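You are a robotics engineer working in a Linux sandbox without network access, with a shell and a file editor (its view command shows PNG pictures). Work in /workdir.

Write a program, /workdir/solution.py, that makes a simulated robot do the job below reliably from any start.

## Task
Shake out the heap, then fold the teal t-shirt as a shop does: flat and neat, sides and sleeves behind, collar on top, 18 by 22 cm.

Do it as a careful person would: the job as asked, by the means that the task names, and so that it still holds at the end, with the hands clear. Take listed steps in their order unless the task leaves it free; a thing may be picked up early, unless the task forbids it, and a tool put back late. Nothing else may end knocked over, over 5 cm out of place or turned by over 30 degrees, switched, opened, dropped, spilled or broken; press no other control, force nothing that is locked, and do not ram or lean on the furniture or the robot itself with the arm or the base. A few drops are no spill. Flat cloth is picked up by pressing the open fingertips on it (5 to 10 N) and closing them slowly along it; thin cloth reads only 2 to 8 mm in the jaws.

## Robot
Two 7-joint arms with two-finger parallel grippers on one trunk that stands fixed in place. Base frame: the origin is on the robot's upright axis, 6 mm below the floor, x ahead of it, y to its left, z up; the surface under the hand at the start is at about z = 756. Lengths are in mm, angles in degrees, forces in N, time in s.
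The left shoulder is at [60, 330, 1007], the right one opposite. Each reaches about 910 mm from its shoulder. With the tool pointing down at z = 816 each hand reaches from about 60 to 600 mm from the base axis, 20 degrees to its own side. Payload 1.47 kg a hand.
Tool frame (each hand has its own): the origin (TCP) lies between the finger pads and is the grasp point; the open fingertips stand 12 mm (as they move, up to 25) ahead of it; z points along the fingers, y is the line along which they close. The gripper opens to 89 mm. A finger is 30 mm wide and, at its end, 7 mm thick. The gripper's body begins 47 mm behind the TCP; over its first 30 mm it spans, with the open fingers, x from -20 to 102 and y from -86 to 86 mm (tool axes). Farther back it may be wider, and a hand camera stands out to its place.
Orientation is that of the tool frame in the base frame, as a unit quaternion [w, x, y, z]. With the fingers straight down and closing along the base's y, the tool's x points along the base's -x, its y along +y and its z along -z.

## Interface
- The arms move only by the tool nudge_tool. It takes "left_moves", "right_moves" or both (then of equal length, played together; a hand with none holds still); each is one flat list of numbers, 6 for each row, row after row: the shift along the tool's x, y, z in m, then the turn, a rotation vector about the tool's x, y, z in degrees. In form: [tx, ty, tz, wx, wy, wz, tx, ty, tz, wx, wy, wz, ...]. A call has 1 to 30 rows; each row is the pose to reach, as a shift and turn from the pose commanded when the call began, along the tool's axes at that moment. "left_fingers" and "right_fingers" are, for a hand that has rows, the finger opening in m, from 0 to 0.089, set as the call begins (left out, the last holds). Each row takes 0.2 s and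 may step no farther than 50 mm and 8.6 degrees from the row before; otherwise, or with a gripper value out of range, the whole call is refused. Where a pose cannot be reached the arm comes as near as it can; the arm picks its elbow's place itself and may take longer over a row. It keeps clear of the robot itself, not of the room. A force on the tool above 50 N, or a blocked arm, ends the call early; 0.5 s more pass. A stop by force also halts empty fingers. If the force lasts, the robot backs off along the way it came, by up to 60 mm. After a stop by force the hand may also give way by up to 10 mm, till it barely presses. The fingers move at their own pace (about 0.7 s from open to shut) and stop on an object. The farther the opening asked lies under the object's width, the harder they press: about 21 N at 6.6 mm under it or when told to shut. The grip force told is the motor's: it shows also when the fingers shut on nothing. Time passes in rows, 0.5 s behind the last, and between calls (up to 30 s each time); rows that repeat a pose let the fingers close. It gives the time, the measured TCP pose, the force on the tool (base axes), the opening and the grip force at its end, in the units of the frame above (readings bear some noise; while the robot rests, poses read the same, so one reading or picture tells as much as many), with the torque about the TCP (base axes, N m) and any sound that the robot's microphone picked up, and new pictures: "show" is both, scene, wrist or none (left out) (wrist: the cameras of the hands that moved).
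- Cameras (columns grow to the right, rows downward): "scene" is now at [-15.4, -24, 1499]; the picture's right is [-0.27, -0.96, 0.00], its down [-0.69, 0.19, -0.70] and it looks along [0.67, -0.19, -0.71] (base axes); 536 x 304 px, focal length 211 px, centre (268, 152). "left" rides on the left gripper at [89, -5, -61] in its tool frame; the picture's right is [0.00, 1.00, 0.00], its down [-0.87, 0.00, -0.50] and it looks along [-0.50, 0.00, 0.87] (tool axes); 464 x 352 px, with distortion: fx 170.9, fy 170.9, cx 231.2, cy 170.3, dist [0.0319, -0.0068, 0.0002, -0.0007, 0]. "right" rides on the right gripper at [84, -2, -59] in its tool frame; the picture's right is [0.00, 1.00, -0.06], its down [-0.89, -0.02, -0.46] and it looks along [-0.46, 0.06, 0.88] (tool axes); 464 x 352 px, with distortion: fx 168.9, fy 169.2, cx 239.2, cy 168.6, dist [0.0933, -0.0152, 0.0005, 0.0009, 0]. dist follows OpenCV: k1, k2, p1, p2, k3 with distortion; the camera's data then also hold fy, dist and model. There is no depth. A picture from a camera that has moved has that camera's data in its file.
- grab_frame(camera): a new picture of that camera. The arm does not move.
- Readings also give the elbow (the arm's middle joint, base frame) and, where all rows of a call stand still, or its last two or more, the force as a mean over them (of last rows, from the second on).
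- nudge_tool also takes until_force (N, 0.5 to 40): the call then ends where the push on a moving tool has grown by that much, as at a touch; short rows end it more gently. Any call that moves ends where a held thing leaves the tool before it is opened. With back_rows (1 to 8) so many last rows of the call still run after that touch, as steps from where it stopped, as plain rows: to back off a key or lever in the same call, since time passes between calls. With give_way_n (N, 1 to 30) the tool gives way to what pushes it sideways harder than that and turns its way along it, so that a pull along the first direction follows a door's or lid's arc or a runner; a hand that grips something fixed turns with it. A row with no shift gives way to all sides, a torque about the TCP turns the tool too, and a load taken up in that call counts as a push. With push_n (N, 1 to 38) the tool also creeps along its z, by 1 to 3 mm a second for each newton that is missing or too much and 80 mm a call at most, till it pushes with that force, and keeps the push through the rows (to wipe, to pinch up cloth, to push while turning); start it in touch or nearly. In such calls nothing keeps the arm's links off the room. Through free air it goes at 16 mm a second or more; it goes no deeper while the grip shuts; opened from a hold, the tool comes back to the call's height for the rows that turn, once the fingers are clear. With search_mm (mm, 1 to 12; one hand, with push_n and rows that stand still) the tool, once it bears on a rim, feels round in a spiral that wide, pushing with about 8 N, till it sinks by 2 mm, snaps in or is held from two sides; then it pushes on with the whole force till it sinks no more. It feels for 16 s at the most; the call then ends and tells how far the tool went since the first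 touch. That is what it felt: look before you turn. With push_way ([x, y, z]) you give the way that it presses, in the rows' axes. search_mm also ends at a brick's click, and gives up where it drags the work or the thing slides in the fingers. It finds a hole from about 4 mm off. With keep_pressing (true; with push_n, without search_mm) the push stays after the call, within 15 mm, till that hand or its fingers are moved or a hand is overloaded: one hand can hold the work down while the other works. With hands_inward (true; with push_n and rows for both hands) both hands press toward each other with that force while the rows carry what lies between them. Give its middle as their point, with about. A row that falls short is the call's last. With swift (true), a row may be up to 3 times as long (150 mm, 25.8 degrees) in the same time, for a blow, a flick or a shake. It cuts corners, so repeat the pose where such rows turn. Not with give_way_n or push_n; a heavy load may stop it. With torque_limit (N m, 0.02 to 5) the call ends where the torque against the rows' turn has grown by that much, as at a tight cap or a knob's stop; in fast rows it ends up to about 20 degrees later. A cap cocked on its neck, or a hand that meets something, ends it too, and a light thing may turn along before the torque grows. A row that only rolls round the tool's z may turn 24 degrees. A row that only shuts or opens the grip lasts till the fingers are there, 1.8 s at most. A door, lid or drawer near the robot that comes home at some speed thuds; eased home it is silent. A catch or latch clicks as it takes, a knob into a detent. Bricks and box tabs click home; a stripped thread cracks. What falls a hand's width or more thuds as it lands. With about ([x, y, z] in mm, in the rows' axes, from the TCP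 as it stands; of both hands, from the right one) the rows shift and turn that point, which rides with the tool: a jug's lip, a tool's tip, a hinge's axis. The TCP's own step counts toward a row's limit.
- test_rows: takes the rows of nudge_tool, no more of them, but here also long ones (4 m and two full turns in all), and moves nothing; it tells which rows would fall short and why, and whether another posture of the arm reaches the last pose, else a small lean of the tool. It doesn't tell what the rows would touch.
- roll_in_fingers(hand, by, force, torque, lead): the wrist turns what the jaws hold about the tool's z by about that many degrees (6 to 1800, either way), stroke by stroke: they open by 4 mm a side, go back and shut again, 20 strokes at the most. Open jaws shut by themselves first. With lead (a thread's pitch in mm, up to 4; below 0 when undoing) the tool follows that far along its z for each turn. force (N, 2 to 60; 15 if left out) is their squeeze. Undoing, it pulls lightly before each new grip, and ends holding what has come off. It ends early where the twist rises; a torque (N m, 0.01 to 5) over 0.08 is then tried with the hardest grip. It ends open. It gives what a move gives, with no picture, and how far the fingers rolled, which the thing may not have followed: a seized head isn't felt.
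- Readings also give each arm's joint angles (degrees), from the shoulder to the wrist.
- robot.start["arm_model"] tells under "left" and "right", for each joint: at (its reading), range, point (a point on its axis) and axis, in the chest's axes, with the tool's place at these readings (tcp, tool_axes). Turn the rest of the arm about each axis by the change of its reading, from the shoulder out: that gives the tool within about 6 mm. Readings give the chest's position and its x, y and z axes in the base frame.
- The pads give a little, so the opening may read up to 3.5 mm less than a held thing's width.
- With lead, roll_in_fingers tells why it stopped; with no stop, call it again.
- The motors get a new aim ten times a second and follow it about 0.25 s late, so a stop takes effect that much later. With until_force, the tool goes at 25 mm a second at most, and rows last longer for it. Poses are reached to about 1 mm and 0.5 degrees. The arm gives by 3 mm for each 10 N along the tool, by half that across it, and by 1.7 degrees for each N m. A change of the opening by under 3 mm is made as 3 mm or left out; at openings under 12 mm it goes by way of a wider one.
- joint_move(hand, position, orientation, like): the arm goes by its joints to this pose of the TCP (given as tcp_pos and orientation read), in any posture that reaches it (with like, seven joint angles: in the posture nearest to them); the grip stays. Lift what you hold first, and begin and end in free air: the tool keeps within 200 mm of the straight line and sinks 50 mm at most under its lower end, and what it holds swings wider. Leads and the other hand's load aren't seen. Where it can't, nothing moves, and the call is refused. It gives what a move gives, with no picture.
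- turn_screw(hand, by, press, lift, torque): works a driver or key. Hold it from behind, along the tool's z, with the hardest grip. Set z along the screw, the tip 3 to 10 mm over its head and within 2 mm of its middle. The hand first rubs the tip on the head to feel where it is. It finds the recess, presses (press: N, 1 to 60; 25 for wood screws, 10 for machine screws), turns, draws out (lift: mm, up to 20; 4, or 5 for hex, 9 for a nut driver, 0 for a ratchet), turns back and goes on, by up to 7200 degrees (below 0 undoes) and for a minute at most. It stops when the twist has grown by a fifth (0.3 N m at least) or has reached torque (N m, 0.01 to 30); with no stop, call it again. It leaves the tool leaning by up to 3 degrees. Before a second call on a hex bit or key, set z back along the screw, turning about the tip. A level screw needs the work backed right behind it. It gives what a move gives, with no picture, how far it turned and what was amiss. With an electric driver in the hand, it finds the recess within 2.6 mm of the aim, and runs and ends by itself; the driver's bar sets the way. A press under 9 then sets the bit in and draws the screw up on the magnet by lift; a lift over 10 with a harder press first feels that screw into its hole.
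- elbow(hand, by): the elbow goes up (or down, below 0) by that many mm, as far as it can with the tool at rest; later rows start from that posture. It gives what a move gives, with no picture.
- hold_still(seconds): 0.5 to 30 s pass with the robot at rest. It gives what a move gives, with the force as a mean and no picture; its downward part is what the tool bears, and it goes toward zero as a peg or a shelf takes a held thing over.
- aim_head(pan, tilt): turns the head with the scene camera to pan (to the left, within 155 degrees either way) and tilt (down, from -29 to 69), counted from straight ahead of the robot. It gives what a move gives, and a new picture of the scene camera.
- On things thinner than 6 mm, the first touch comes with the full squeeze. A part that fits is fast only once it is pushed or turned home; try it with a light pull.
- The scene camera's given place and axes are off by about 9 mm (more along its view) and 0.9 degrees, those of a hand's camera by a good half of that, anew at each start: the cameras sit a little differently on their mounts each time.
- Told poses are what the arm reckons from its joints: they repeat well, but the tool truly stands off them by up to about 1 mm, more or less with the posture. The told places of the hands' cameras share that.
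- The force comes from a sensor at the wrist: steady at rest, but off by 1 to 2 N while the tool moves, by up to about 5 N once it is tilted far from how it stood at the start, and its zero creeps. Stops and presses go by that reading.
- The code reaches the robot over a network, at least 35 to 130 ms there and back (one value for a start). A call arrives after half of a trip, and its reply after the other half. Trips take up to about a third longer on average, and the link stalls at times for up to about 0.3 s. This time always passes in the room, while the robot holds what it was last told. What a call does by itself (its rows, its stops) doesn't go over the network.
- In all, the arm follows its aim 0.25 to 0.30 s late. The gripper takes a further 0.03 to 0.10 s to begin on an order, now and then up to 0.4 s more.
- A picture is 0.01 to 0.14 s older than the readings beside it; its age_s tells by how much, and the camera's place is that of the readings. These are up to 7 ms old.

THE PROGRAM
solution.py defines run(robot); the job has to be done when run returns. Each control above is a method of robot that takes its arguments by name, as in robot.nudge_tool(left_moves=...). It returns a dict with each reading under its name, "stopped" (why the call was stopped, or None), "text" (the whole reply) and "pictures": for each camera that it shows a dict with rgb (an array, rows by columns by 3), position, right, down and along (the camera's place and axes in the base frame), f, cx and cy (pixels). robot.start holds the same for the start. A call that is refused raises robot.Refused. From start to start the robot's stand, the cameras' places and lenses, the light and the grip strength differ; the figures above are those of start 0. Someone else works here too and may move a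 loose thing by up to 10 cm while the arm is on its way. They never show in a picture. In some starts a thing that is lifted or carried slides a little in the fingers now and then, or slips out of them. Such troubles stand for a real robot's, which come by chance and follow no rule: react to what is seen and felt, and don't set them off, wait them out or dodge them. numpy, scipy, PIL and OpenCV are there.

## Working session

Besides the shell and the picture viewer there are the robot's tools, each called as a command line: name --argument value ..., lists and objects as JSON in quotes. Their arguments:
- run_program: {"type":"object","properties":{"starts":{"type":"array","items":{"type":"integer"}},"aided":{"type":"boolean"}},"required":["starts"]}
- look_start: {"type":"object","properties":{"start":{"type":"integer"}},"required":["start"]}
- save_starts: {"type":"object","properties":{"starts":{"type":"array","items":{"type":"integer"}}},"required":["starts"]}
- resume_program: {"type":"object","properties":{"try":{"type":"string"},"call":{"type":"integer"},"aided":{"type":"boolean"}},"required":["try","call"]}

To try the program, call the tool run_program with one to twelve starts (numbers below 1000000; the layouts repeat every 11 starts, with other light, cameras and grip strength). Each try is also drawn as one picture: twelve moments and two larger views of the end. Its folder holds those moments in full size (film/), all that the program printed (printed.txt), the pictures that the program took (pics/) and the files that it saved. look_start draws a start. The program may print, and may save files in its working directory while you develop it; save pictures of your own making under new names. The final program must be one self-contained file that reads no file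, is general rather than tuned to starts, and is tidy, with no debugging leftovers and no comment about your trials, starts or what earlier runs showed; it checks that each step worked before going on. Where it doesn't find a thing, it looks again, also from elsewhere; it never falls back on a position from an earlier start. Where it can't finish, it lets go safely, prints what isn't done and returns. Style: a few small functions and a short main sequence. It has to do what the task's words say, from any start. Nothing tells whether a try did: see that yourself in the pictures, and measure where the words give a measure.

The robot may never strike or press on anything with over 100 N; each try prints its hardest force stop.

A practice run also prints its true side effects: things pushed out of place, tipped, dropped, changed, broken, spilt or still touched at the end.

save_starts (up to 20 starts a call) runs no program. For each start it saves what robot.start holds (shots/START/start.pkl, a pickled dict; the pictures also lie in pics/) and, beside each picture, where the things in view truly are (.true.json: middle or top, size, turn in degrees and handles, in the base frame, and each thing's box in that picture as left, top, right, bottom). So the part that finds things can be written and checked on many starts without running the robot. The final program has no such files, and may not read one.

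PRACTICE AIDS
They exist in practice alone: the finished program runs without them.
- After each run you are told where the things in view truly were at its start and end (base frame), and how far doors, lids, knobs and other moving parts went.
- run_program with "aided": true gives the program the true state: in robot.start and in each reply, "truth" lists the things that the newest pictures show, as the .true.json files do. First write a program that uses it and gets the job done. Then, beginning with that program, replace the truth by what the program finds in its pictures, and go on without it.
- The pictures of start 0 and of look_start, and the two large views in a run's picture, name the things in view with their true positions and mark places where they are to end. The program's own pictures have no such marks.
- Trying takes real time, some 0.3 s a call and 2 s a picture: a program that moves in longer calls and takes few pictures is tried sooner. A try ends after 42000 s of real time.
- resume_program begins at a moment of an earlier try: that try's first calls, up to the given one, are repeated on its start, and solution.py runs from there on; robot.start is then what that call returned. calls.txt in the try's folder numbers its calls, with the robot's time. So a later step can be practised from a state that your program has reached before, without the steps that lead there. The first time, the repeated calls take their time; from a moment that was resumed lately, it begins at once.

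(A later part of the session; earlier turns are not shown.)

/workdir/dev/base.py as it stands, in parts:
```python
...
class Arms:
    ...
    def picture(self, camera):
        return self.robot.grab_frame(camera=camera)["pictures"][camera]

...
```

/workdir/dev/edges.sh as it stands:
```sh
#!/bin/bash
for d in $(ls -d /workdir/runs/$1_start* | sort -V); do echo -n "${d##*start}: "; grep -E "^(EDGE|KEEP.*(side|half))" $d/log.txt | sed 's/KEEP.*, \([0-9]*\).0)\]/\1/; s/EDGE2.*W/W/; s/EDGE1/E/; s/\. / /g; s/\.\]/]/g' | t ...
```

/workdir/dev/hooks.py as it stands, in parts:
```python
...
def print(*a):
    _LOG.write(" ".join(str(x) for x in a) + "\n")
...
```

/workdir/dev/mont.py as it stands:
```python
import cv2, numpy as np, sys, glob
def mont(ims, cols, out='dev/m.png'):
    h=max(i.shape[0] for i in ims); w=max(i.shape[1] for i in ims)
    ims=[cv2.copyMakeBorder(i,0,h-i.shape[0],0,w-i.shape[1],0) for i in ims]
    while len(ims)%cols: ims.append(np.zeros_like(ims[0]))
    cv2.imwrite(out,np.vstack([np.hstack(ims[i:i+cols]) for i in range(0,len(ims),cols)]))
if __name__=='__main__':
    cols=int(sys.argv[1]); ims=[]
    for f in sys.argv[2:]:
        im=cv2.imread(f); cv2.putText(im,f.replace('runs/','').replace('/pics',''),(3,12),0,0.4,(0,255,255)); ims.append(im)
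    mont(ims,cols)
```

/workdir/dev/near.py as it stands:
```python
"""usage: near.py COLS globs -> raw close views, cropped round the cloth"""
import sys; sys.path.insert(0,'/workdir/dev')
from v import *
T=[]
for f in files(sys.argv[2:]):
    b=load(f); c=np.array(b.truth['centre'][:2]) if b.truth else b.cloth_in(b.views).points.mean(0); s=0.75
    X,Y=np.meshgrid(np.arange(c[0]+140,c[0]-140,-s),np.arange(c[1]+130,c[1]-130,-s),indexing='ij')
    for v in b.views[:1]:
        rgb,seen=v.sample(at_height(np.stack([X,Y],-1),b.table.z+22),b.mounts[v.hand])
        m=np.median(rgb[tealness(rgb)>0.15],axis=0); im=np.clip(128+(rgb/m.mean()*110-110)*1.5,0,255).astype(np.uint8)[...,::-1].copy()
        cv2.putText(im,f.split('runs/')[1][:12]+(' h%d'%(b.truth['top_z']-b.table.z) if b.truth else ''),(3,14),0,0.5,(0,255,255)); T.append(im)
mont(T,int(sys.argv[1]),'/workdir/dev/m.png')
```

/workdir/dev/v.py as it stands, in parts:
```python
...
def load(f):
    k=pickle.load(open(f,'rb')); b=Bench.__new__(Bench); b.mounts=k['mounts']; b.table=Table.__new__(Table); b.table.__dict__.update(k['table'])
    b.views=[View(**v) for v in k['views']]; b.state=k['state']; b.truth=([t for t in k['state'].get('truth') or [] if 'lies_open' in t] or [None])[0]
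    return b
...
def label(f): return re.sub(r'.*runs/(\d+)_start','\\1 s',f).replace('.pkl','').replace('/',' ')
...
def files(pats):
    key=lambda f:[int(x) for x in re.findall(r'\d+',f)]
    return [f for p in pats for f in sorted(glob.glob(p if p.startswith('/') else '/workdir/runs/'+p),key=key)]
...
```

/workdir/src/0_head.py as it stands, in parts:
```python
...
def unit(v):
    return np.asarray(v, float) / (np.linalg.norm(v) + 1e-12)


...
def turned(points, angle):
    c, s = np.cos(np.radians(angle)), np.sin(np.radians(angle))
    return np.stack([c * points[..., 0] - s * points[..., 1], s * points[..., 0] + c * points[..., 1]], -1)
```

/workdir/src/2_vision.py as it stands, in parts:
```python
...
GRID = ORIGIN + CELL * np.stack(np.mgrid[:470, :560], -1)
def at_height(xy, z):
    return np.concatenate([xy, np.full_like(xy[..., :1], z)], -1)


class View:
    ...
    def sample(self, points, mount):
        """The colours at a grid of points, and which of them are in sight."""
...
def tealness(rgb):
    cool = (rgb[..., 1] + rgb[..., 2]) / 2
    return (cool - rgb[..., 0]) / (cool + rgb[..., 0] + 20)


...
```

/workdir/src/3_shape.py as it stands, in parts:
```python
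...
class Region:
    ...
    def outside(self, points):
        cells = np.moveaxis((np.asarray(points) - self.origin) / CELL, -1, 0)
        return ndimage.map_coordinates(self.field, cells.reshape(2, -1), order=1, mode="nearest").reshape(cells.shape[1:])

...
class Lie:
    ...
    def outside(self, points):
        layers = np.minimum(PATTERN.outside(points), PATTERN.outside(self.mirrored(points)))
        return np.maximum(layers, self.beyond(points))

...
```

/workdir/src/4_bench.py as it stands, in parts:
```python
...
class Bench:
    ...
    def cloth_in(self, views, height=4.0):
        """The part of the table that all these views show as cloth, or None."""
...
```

View /workdir/dev/m.png

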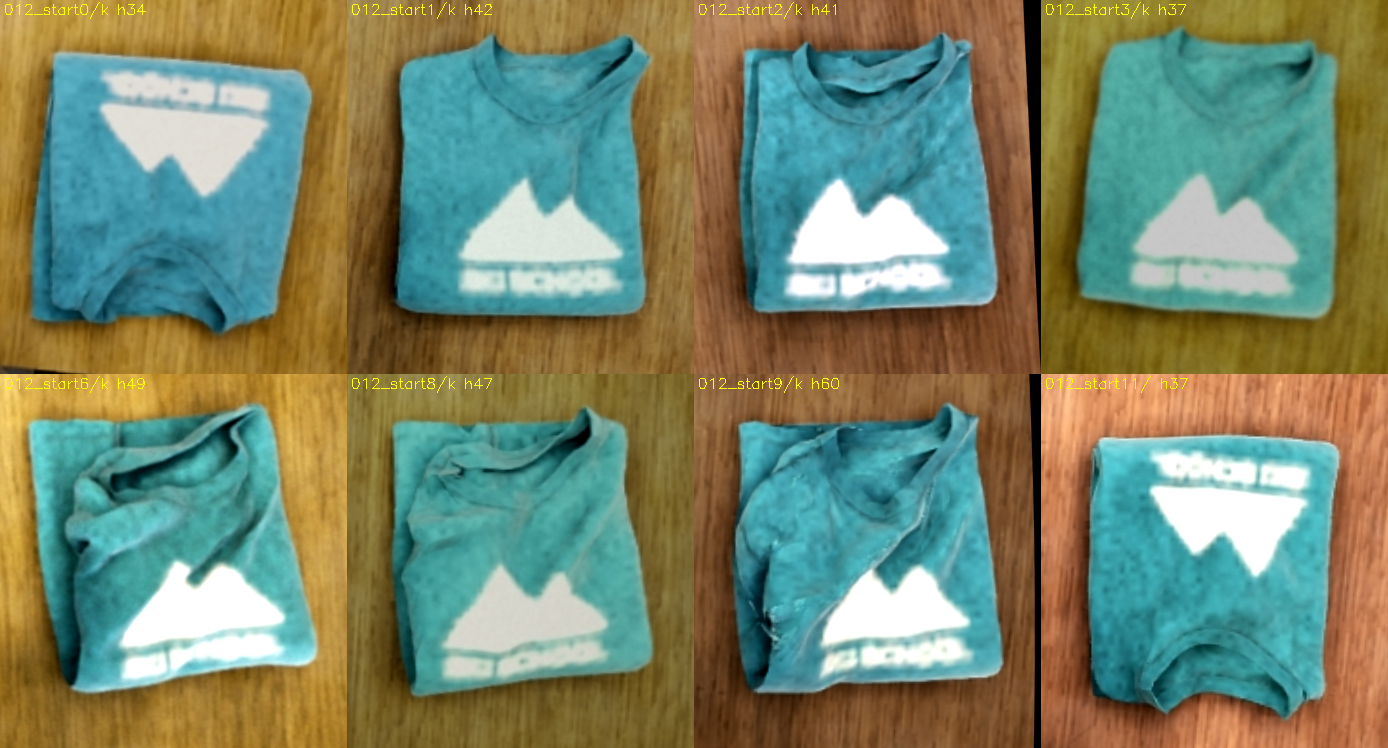

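```bash
cd /workdir && cat dev/v.py | head -50; for s in 0 1 2 3 6 7 8 9 10 11; do echo -n "$s: "; grep -A8 "^half" runs/012_start$s/log.txt | grep -E "^(over|pinched|folded)" | awk '{printf "%s t%s ", $1, $3; for(i=1;i<=NF;i++) if($i=="w") printf "z%s w%s Fz%s ", $(i-4), $(i+1), $(i+5); printf "| "}' | sed 's/z106[0-9], w88.[0-9] Fz[-0-9.]*\]//g; s/[],]//g'; echo; done
```

```text
"""usage: v.py COLS [-s scale] [-b x0,x1,y0,y1] [-raw] [-i viewindex] pkl-globs...  -> dev/m.png (top views, far = up)"""
import sys, pickle, glob, re, numpy as np, cv2
sys.path.insert(0,'/workdir/dev')
from mont import mont
exec(''.join(l for f in sorted(glob.glob('/workdir/src/*.py')) for l in open(f) if not l.rstrip().endswith('# DEV')))
def load(f):
    k=pickle.load(open(f,'rb')); b=Bench.__new__(Bench); b.mounts=k['mounts']; b.table=Table.__new__(Table); b.table.__dict__.update(k['table'])
    b.views=[View(**v) for v in k['views']]; b.state=k['state']; b.truth=([t for t in k['state'].get('truth') or [] if 'lies_open' in t] or [None])[0]
    return b
def top(b,box,s,idx=None,h=4):
    X,Y=np.meshgrid(np.arange(box[1],box[0],-s),np.arange(box[3],box[2],-s),indexing='ij'); P=at_height(np.stack([X,Y],-1),b.table.z+h)
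    acc=0; w=1e-9
    for v in (b.views if idx is None else [b.views[idx]]):
        rgb,seen=v.sample(P,b.mounts[v.hand]); d=np.linalg.norm(P-v.picture['position'],axis=-1); ww=seen*(1000/d)**12
        acc=acc+rgb*ww[...,None]; w=w+ww[...,None]*1.0
    return np.ascontiguousarray(np.clip(acc/w,0,255).astype(np.uint8)[:,:,::-1])
def pxf(box,s): return lambda p:(int(round((box[3]-p[1])/s)),int(round((box[1]-p[0])/s)))
def label(f): return re.sub(r'.*runs/(\d+)_start','\\1 s',f).replace('.pkl','').replace('/',' ')
def tile(f,box=(180,800,-380,380),s=2.0,idx=None,raw=False):
    b=load(f)
    if raw: im=np.ascontiguousarray(b.views[idx or 0].picture['rgb'][:,:,::-1])
    else:
        im=top(b,box,s,idx); px=pxf(box,s)
        if b.truth:
            for n,c in zip('hHsSn',b.truth['own_corners']+[b.truth['neck']]):
                cv2.circle(im,px(c),2,(0,0,255),-1); cv2.putText(im,n,px(c),0,0.5,(0,0,255))
    cv2.putText(im,label(f),(3,14),0,0.5,(0,255,255))
    return im
def files(pats):
    key=lambda f:[int(x) for x in re.findall(r'\d+',f)]
    return [f for p in pats for f in sorted(glob.glob(p if p.startswith('/') else '/workdir/runs/'+p),key=key)]
if __name__=='__main__':
    a=sys.argv[1:]; cols=int(a.pop(0)); kw={}
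    while a[0].startswith('-'):
        o=a.pop(0)
        if o=='-s': kw['s']=float(a.pop(0))
        if o=='-b': kw['box']=[float(x) for x in a.pop(0).split(',')]
        if o=='-i': kw['idx']=int(a.pop(0))
        if o=='-raw': kw['raw']=True
    mont([tile(f,**kw) for f in files(a)],cols,'/workdir/dev/m.png')
0: over t192.9 z763 w35.6 Fz2.3  | pinched t194.3 z762 w2.3 Fz5.4  | over t196.6 z761 w2.3 Fz5.7 z760 w36.4 Fz4.8 | pinched t202.2 z761 w2.3 Fz6.0 z761 w3.6 Fz5.3 | folded t205.0 z779 w2.3 Fz1.3 z778 w3.6 Fz0.9 | 
1: over t153.6 z759 w36.5 Fz4.0  | pinched t154.8 z759 w3.2 Fz5.8  | over t156.8 z759 w3.2 Fz9.3 z759 w36.0 Fz5.9 | pinched t162.4 z759 w3.2 Fz9.1 z759 w4.3 Fz5.9 | folded t165.3 z777 w3.2 Fz0.2 z776 w2.0 Fz0.5 | 
2: over t118.1 z755 w36.8 Fz7.8  | pinched t123.7 z757 w4.1 Fz7.8  | over t125.7 z756 w4.1 Fz14.7 z757 w36.0 Fz5.3 | pinched t126.8 z756 w4.1 Fz11.7 z757 w3.6 Fz6.1 | folded t128.8 z777 w1.3 Fz0.4 z777 w3.6 Fz0.6 | 
3: over t165.8 z761 w35.9 Fz5.5  | pinched t167.8 z762 w3.0 Fz6.1  | over t169.9 z762 w3.0 Fz11.1 z761 w35.9 Fz5.1 | pinched t175.6 z762 w3.0 Fz10.7 z762 w3.7 Fz6.0 | folded t178.7 z779 w2.2 Fz0.9 z781 w3.3 Fz0.5 | 
6: over t122.0 z751 w36.0 Fz5.1  | pinched t127.6 z752 w2.4 Fz6.3  | over t129.9 z751 w2.4 Fz8.2 z750 w36.3 Fz8.0 | pinched t135.5 z751 w2.4 Fz9.0 z752 w7.5 Fz5.4 | folded t138.3 z771 w2.1 Fz0.4 z769 w3.9 Fz1.8 | 
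7: over t124.3 z754 w36.1 Fz5.0  | pinched t129.9 z755 w5.5 Fz4.9  | over t131.9 z754 w5.5 Fz9.9 z754 w35.6 Fz3.2 | pinched t133.6 z754 w5.5 Fz10.3 z754 w5.3 Fz4.8 | 
8: over t147.9 z759 w35.7 Fz4.6  | pinched t153.6 z760 w2.1 Fz6.3  | over t155.7 z759 w2.1 Fz10.3 z760 w36.4 Fz6.4 | pinched t157.8 z759 w2.1 Fz8.2 z761 w4.9 Fz7.7 | folded t160.7 z777 w2.1 Fz0.2 z781 w4.9 Fz0.2 | 
9: over t136.9 z751 w35.6 Fz4.9  | pinched t142.6 z751 w2.0 Fz6.1  | over t144.7 z751 w2.0 Fz8.4 z751 w36.3 Fz6.6 | pinched t150.3 z751 w2.0 Fz9.3 z752 w2.9 Fz6.1 | folded t153.2 z770 w2.0 Fz-0.2 z771 w2.4 Fz0.3 | 
10: over t135.3 z757 w36.0 Fz2.7  | pinched t136.7 z756 w0.0 Fz6.7  | 
11: over t143.1 z763 w35.2 Fz1.4  | pinched t145.1 z761 w2.9 Fz6.0  | over t147.4 z761 w2.9 Fz7.5 z763 w36.0 Fz3.7 | pinched t148.6 z761 w2.9 Fz6.8 z762 w2.3 Fz5.4 | folded t150.8 z776 w2.9 Fz1.6 z775 w2.3 Fz1.5 | 
```

```bash
cd /workdir && cat > dev/g.py <<'E'
"""usage: g.py COLS globs(side2) -> collar end with the half fold's grips"""
import sys,os; sys.path.insert(0,'/workdir/dev')
from v import *
T=[]
for f in files(sys.argv[2:]):
    b=load(f); L=open(os.path.dirname(f)+'/log.txt').read().split('KEEP '+os.path.basename(f)[1:-4])[1]
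    l=[x for x in L.split('\n') if x.startswith('half')]
    if not l: continue
    g=np.array(eval('[['+l[0].split('[[')[1].strip())); c=g.mean(0); al=turned(unit(g[0]-g[1]),-90); s=0.6
    A,C=np.meshgrid(np.arange(50,-150,-s),np.arange(115,-115,-s),indexing='ij'); P=c+A[...,None]*al+C[...,None]*turned(al,90)
    acc=0;w=1e-9
    for v in b.views:
        rgb,seen=v.sample(at_height(P,b.table.z+10),b.mounts[v.hand]); m=np.median(rgb[tealness(rgb)>0.15],axis=0); acc=acc+seen[...,None]*rgb/m.mean(); w=w+seen[...,None]
    im=np.clip(128+(acc/w*110-110)*2.2,0,255).astype(np.uint8)[...,::-1].copy()
    for p in g:
        a,cc=(p-c)@al,(p-c)@turned(al,90)
        for sg in(1,-1): cv2.rectangle(im,(int((115-cc-15)/s),int((50-a-sg*18)/s)),(int((115-cc+15)/s),int((50-a-sg*25)/s)),(0,0,255),1)
    cv2.putText(im,label(f),(3,14),0,0.5,(0,255,255)); T.append(im)
mont(T,int(sys.argv[1]),'/workdir/dev/m.png')
E
python dev/g.py 4 '012_start*/k*side2.pkl'
```

```text
(no output)
```

View /workdir/dev/m.png

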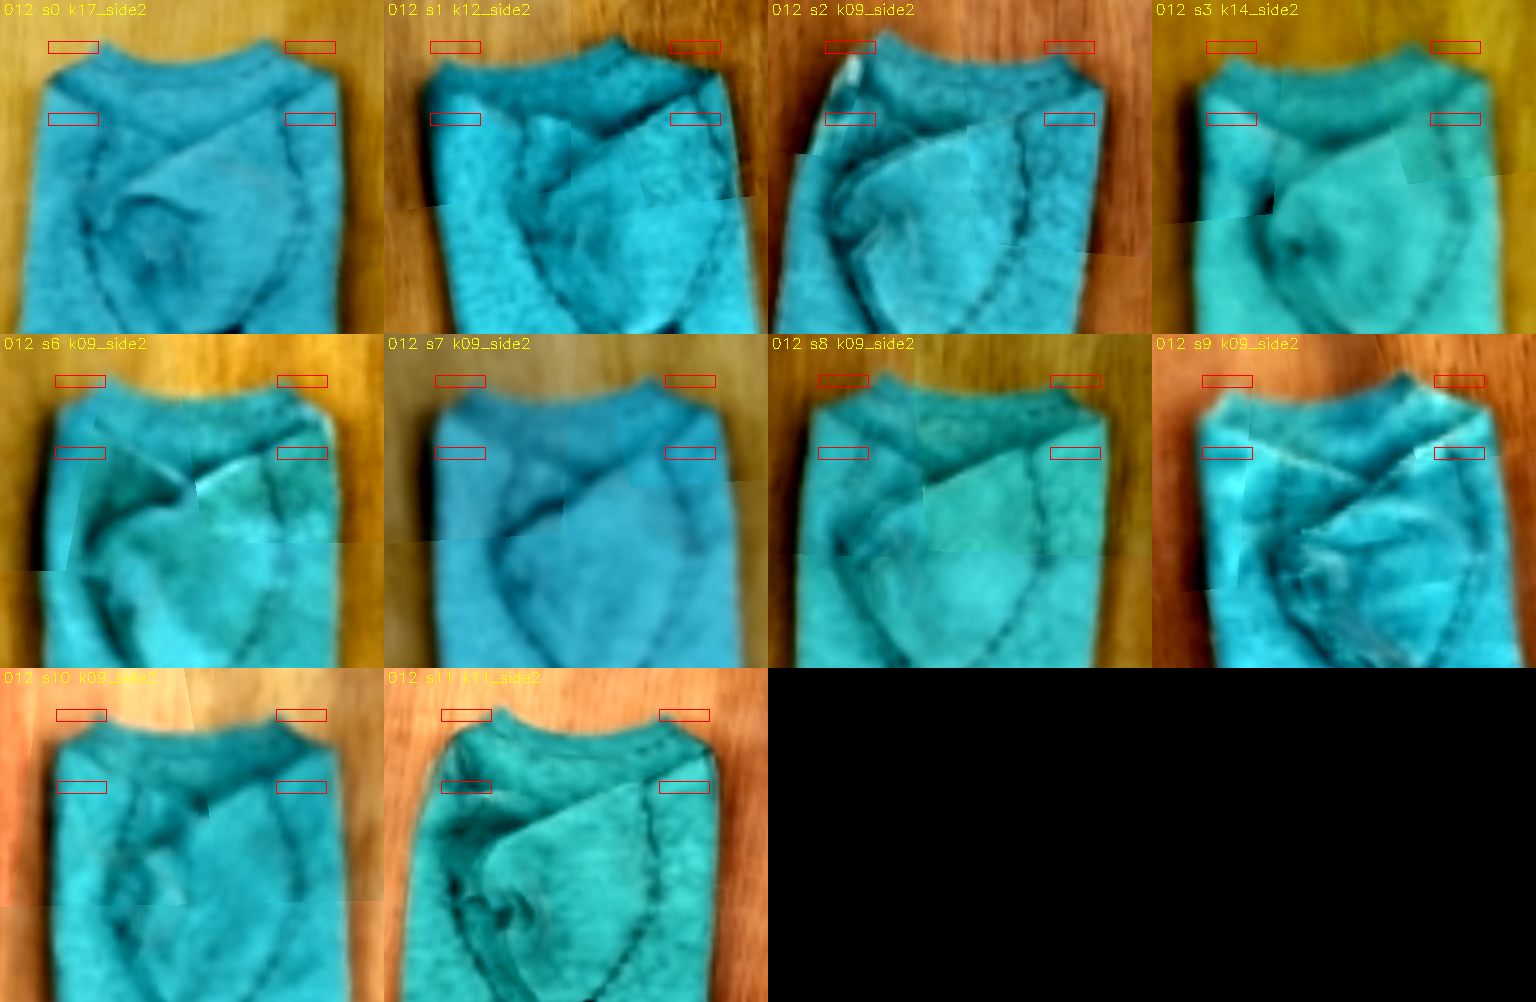

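```bash
cd /workdir && python - <<'E'
import sys; sys.path.insert(0,'dev')
from v import *
T=[]
for run,ss in (('011',(4,6,9,10)),('010',(2,3,5,6,8,9,10))):
  for s in ss:
    f=files([f'{run}_start{s}/k*_placed.pkl'])[-1]; b=load(f); rgb=b.views[0].picture['rgb'][120:330,110:370].astype(np.float32)
    m=np.median(rgb[tealness(rgb)>0.15],axis=0); im=np.clip(128+(rgb/m.mean()*110-110)*1.2,0,255).astype(np.uint8)[...,::-1]
    im=cv2.resize(im,None,fx=1.5,fy=1.5,interpolation=cv2.INTER_CUBIC); cv2.putText(im,label(f),(3,14),0,0.5,(0,255,255)); T.append(im)
mont(T,4,'dev/m.png')
E
```

```text
(no output)
```

View /workdir/dev/m.png

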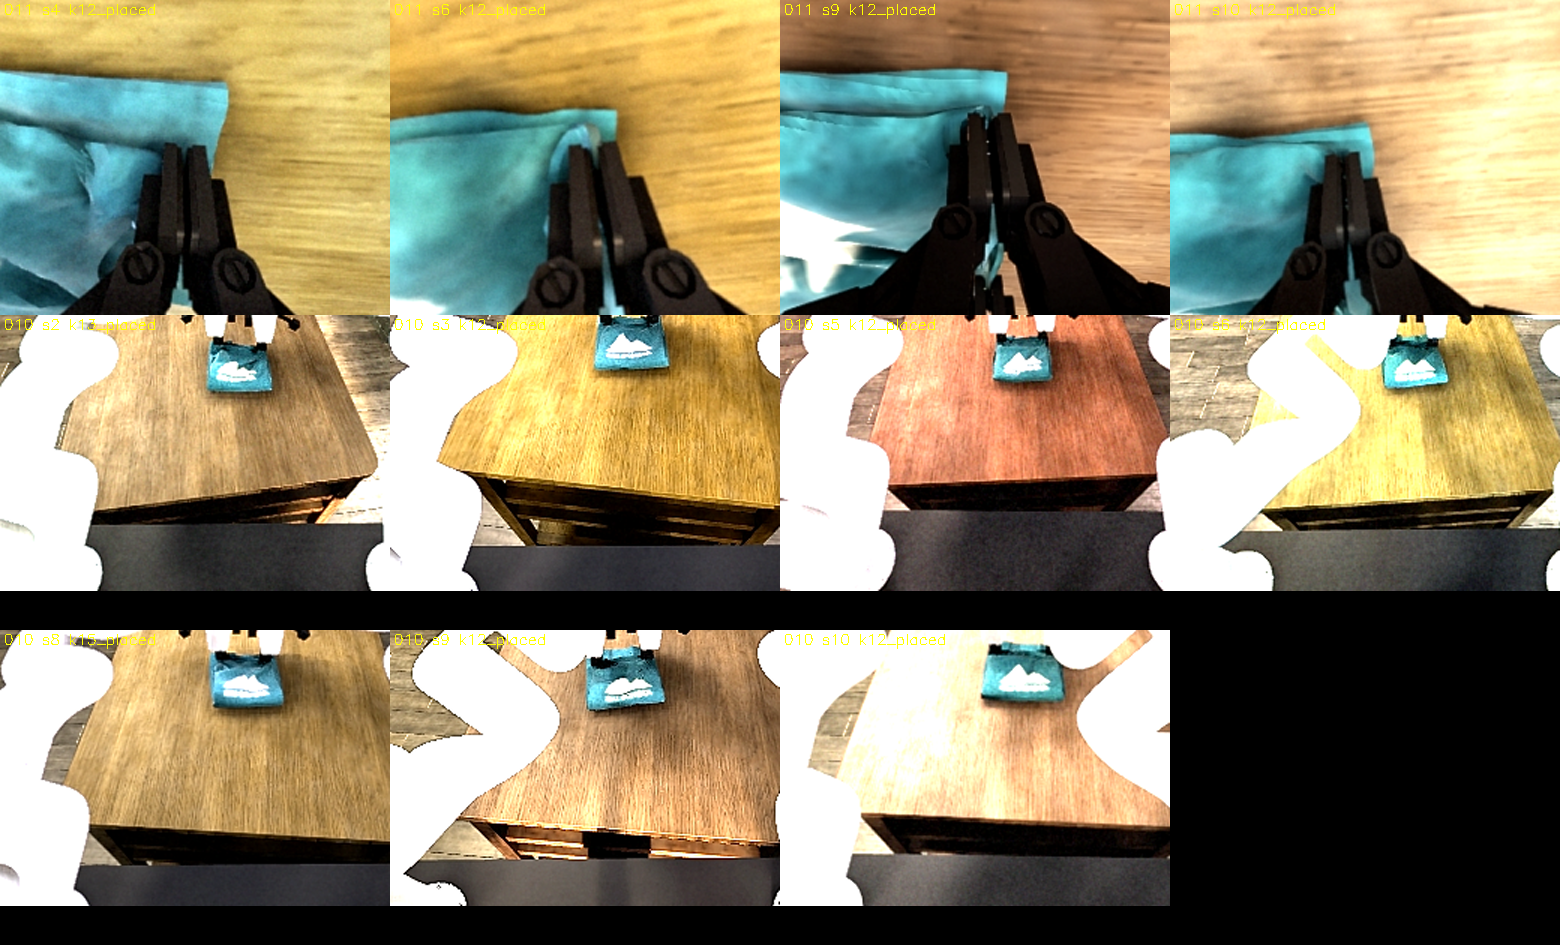

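```bash
cd /workdir; python dev/v.py 6 -s 2.8 '012_start0/k0[8]*' '012_start0/k1[34]*' '012_start1/k09*' '012_start3/k0[56]*' '012_start4/k0[567]*' '012_start4/k1[23]*' '012_start5/k0[678]*' '012_start5/k1[34]*' '012_start7/k19*' '012_start10/k19*'; for s in 0 1 3 4 5; do echo == $s; grep -E "^(fit|diag|  slen|  loc|UNT)" runs/012_start$s/log.txt | sed 's/size [0-9.]* //g; s/crease 1000 0//g' | tail -n +2 | head -14 | tr '\n' ';' | sed 's/  */ /g'; done
```

```text
== 0
diag print 0.0;fit 55.4 124.1 axis 313 | 4.6 22.9 axis 301 crease -26 -121 | print 0.0 sleeve 84; slender 1.074; locate [ 130. -174.] [-5. 0.] 5.2;diag print 0.0;fit 41.4 116.4 axis 52 | 4.1 11.0 axis 324 crease 52 -142 | print 0.0 sleeve 97; slender 1.314; locate [130. 174.] [8. 0.] 1.1; locate [ 130. -174.] [ 3. -3.] 0.7;fit 2.6 13.8 axis 365 | 2.6 13.8 axis 365 | print 0.0 sleeve 27; slender 0.964; locate [130. 174.] [ 7. 23.] 4.6; locate [ 130. -174.] [2. 0.] 1.0;fit 1.6 6.9 axis 355 | 1.6 6.9 axis 355 | print 0.0 sleeve 20;== 1
diag print 6164.0;fit 51.4 126.2 axis 217 | 4.9 12.1 axis 214 crease 34 144 | print 0.0 sleeve 64; slender 1.323; locate [141. 157.] [-7. -2.] 1.6; locate [ 130. -174.] [-8. 3.] 1.7;fit 2.0 10.1 axis 179 | 2.0 10.1 axis 179 | print 0.0 sleeve 31; slender 1.01; locate [130. 174.] [-9. 1.] 2.2; locate [ 130. -174.] [-7. 6.] 2.1;fit 2.5 9.6 axis 180 | 2.5 9.6 axis 180 | print 0.0 sleeve 13; slender 0.985;UNTANGLE left [-93.8, 30.0, 140.5, 110.3, -35.7, 79.6, 50.5];UNTANGLE right [-52.3, -4.2, 72.2, 93.2, -4.0, 67.3, 21.5];== 3
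 slender 1839.527;diag print 0.0;UNTANGLE left [72.8, -17.8, -38.0, 104.4, -24.3, 72.5, 38.3];fit 72.4 278.5 axis 357 | 42.4 97.8 axis 94 crease -17 84 | print 0.0 sleeve 239; slender 0.318;diag print 6196.0;fit 36.8 87.5 axis -48 | 4.0 18.0 axis 216 crease 51 142 | print 0.0 sleeve 100; slender 0.815; locate [130. 174.] [ 1. -1.] 0.6; locate [ 130. -174.] [-5. 5.] 1.3;fit 1.3 7.1 axis 176 | 1.3 7.1 axis 176 | print 0.0 sleeve 17; slender 1.0;UNTANGLE left [-105.0, 20.2, 141.9, 105.7, -26.4, 73.7, 40.4];UNTANGLE right [-87.5, -28.6, 84.4, 87.1, 28.9, 72.8, -1.0];== 4
diag print 0.0;fit 49.5 138.3 axis 324 | 4.4 21.1 axis 327 crease 32 -143 | print 0.0 sleeve 56; slender 1.461; locate [130. 174.] [4. 0.] 0.9; locate [ 153. -138.] [ 1. -12.] 2.2;fit 1.9 10.4 axis 356 | 1.9 10.4 axis 356 | print 7560.0 sleeve 17;diag print 7240.0;fit 33.2 103.0 axis 159 | 2.3 11.7 axis 225 crease 44 138 | print 0.0 sleeve 130; slender 0.72; locate [171. 100.] [ 1. -5.] 1.0; locate [ 130. -174.] [-8. 5.] 1.4;fit 2.1 10.3 axis 187 | 2.1 10.3 axis 187 | print 0.0 sleeve 12; slender 1.011;== 5
 slender 2005.692;diag print 7384.0;fit 27.6 82.6 axis 282 | 3.8 19.5 axis 218 crease 63 139 | print 0.0 sleeve 126; slender 0.908; locate [130. 174.] [ 6. -3.] 1.2; locate [ 130. -174.] [-5. -0.] 0.7;fit 2.6 9.2 axis 176 | 2.6 9.2 axis 176 | print 0.0 sleeve 17; slender 0.963; locate [130. 174.] [ 1. -1.] 0.7; locate [ 130. -174.] [-9. 14.] 2.0;fit 2.7 10.1 axis 181 | 2.7 10.1 axis 181 | print 0.0 sleeve 14; slender 0.951;diag print 364.0;fit 42.5 120.9 axis 138 | 3.7 24.1 axis 227 crease 41 137 | print 0.0 sleeve 104;
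```

View /workdir/dev/m.png

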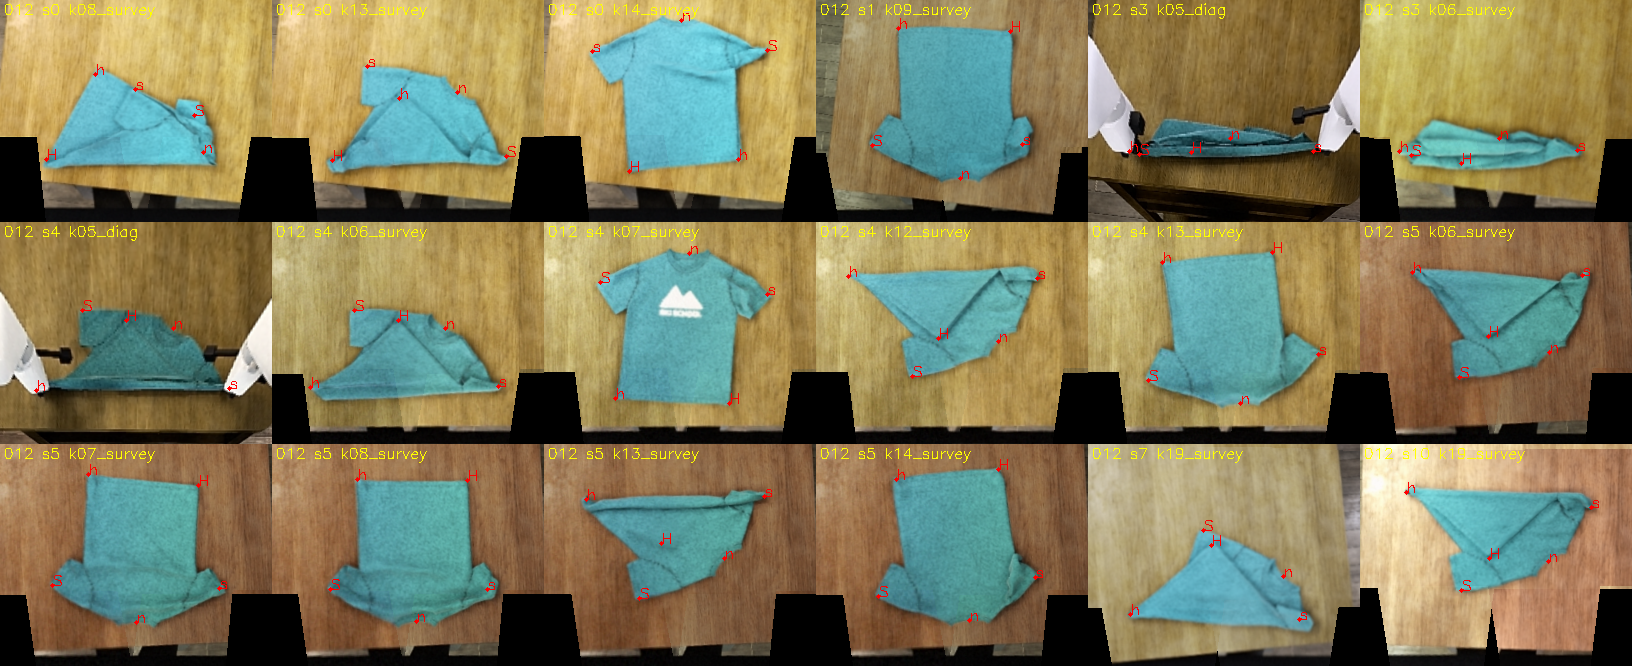

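```bash
cd /workdir && cat > dev/t_h.py <<'E'
import sys; sys.path.insert(0,'/workdir/dev')
from v import *
import time
def relief(b,views,cloth,sig=7):
    i,j=ndimage.find_objects(ndimage.binary_dilation(cloth.mask,iterations=8).astype(int))[0]; G=GRID[i,j]
    G=cv2.resize(G,None,fx=1.6,fy=1.6)
    hs=np.arange(0,90,2.0); S=[]
    for h in hs:
        g=[]
        for v in views:
            rgb,seen=v.sample(at_height(G,b.table.z+h),b.mounts[v.hand]); l=np.log(rgb.mean(-1)+10); d=cv2.GaussianBlur(l,(0,0),0.8)-cv2.GaussianBlur(l,(0,0),3)
            g.append(seen*d/np.sqrt(cv2.GaussianBlur(d*d,(0,0),4)+1e-6))
        S.append(cv2.GaussianBlur(sum(p*q for p,q in itertools.combinations(g,2)),(0,0),sig))
    H=ndimage.median_filter(hs[np.argmax(S,0)],9); m=cloth.outside(G)<-8
    return H*m,m
T=[]
for f in files(sys.argv[1:]):
    b=load(f); n=load(re.sub(r'k(\d+)_half',lambda m:'k%02d_near'%(int(m[1])+1),f)); r=b.cloth_in(b.views); o=[]
    for vs in (b.views,n.views,b.views+n.views):
        t=time.time(); H,m=relief(b,vs,r); o.append('%d %d'%tuple(np.percentile(H[m],[90,98])))
        im=cv2.applyColorMap(np.clip(H[::-1,::-1]*255/60,0,255).astype(np.uint8),cv2.COLORMAP_JET); T.append(im)
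    print(label(f),round(b.truth['top_z']-b.table.z),o,round(time.time()-t,1))
mont(T,6,'/workdir/dev/m.png')
E
python dev/t_h.py '012_start*/k*_half.pkl'
```

```text
012 s0 k18_half 34 ['32 34', '32 64', '32 34'] 0.4
012 s1 k13_half 43 ['36 84', '32 66', '32 40'] 0.4
012 s2 k10_half 42 ['38 64', '38 60', '36 40'] 0.4
012 s3 k15_half 37 ['38 74', '32 72', '32 34'] 0.5
012 s6 k10_half 50 ['44 68', '46 70', '42 46'] 0.5
012 s8 k10_half 47 ['42 72', '46 74', '42 44'] 0.4
012 s9 k10_half 61 ['52 84', '54 80', '42 50'] 0.5
012 s11 k12_half 38 ['34 38', '34 54', '32 36'] 0.4
```

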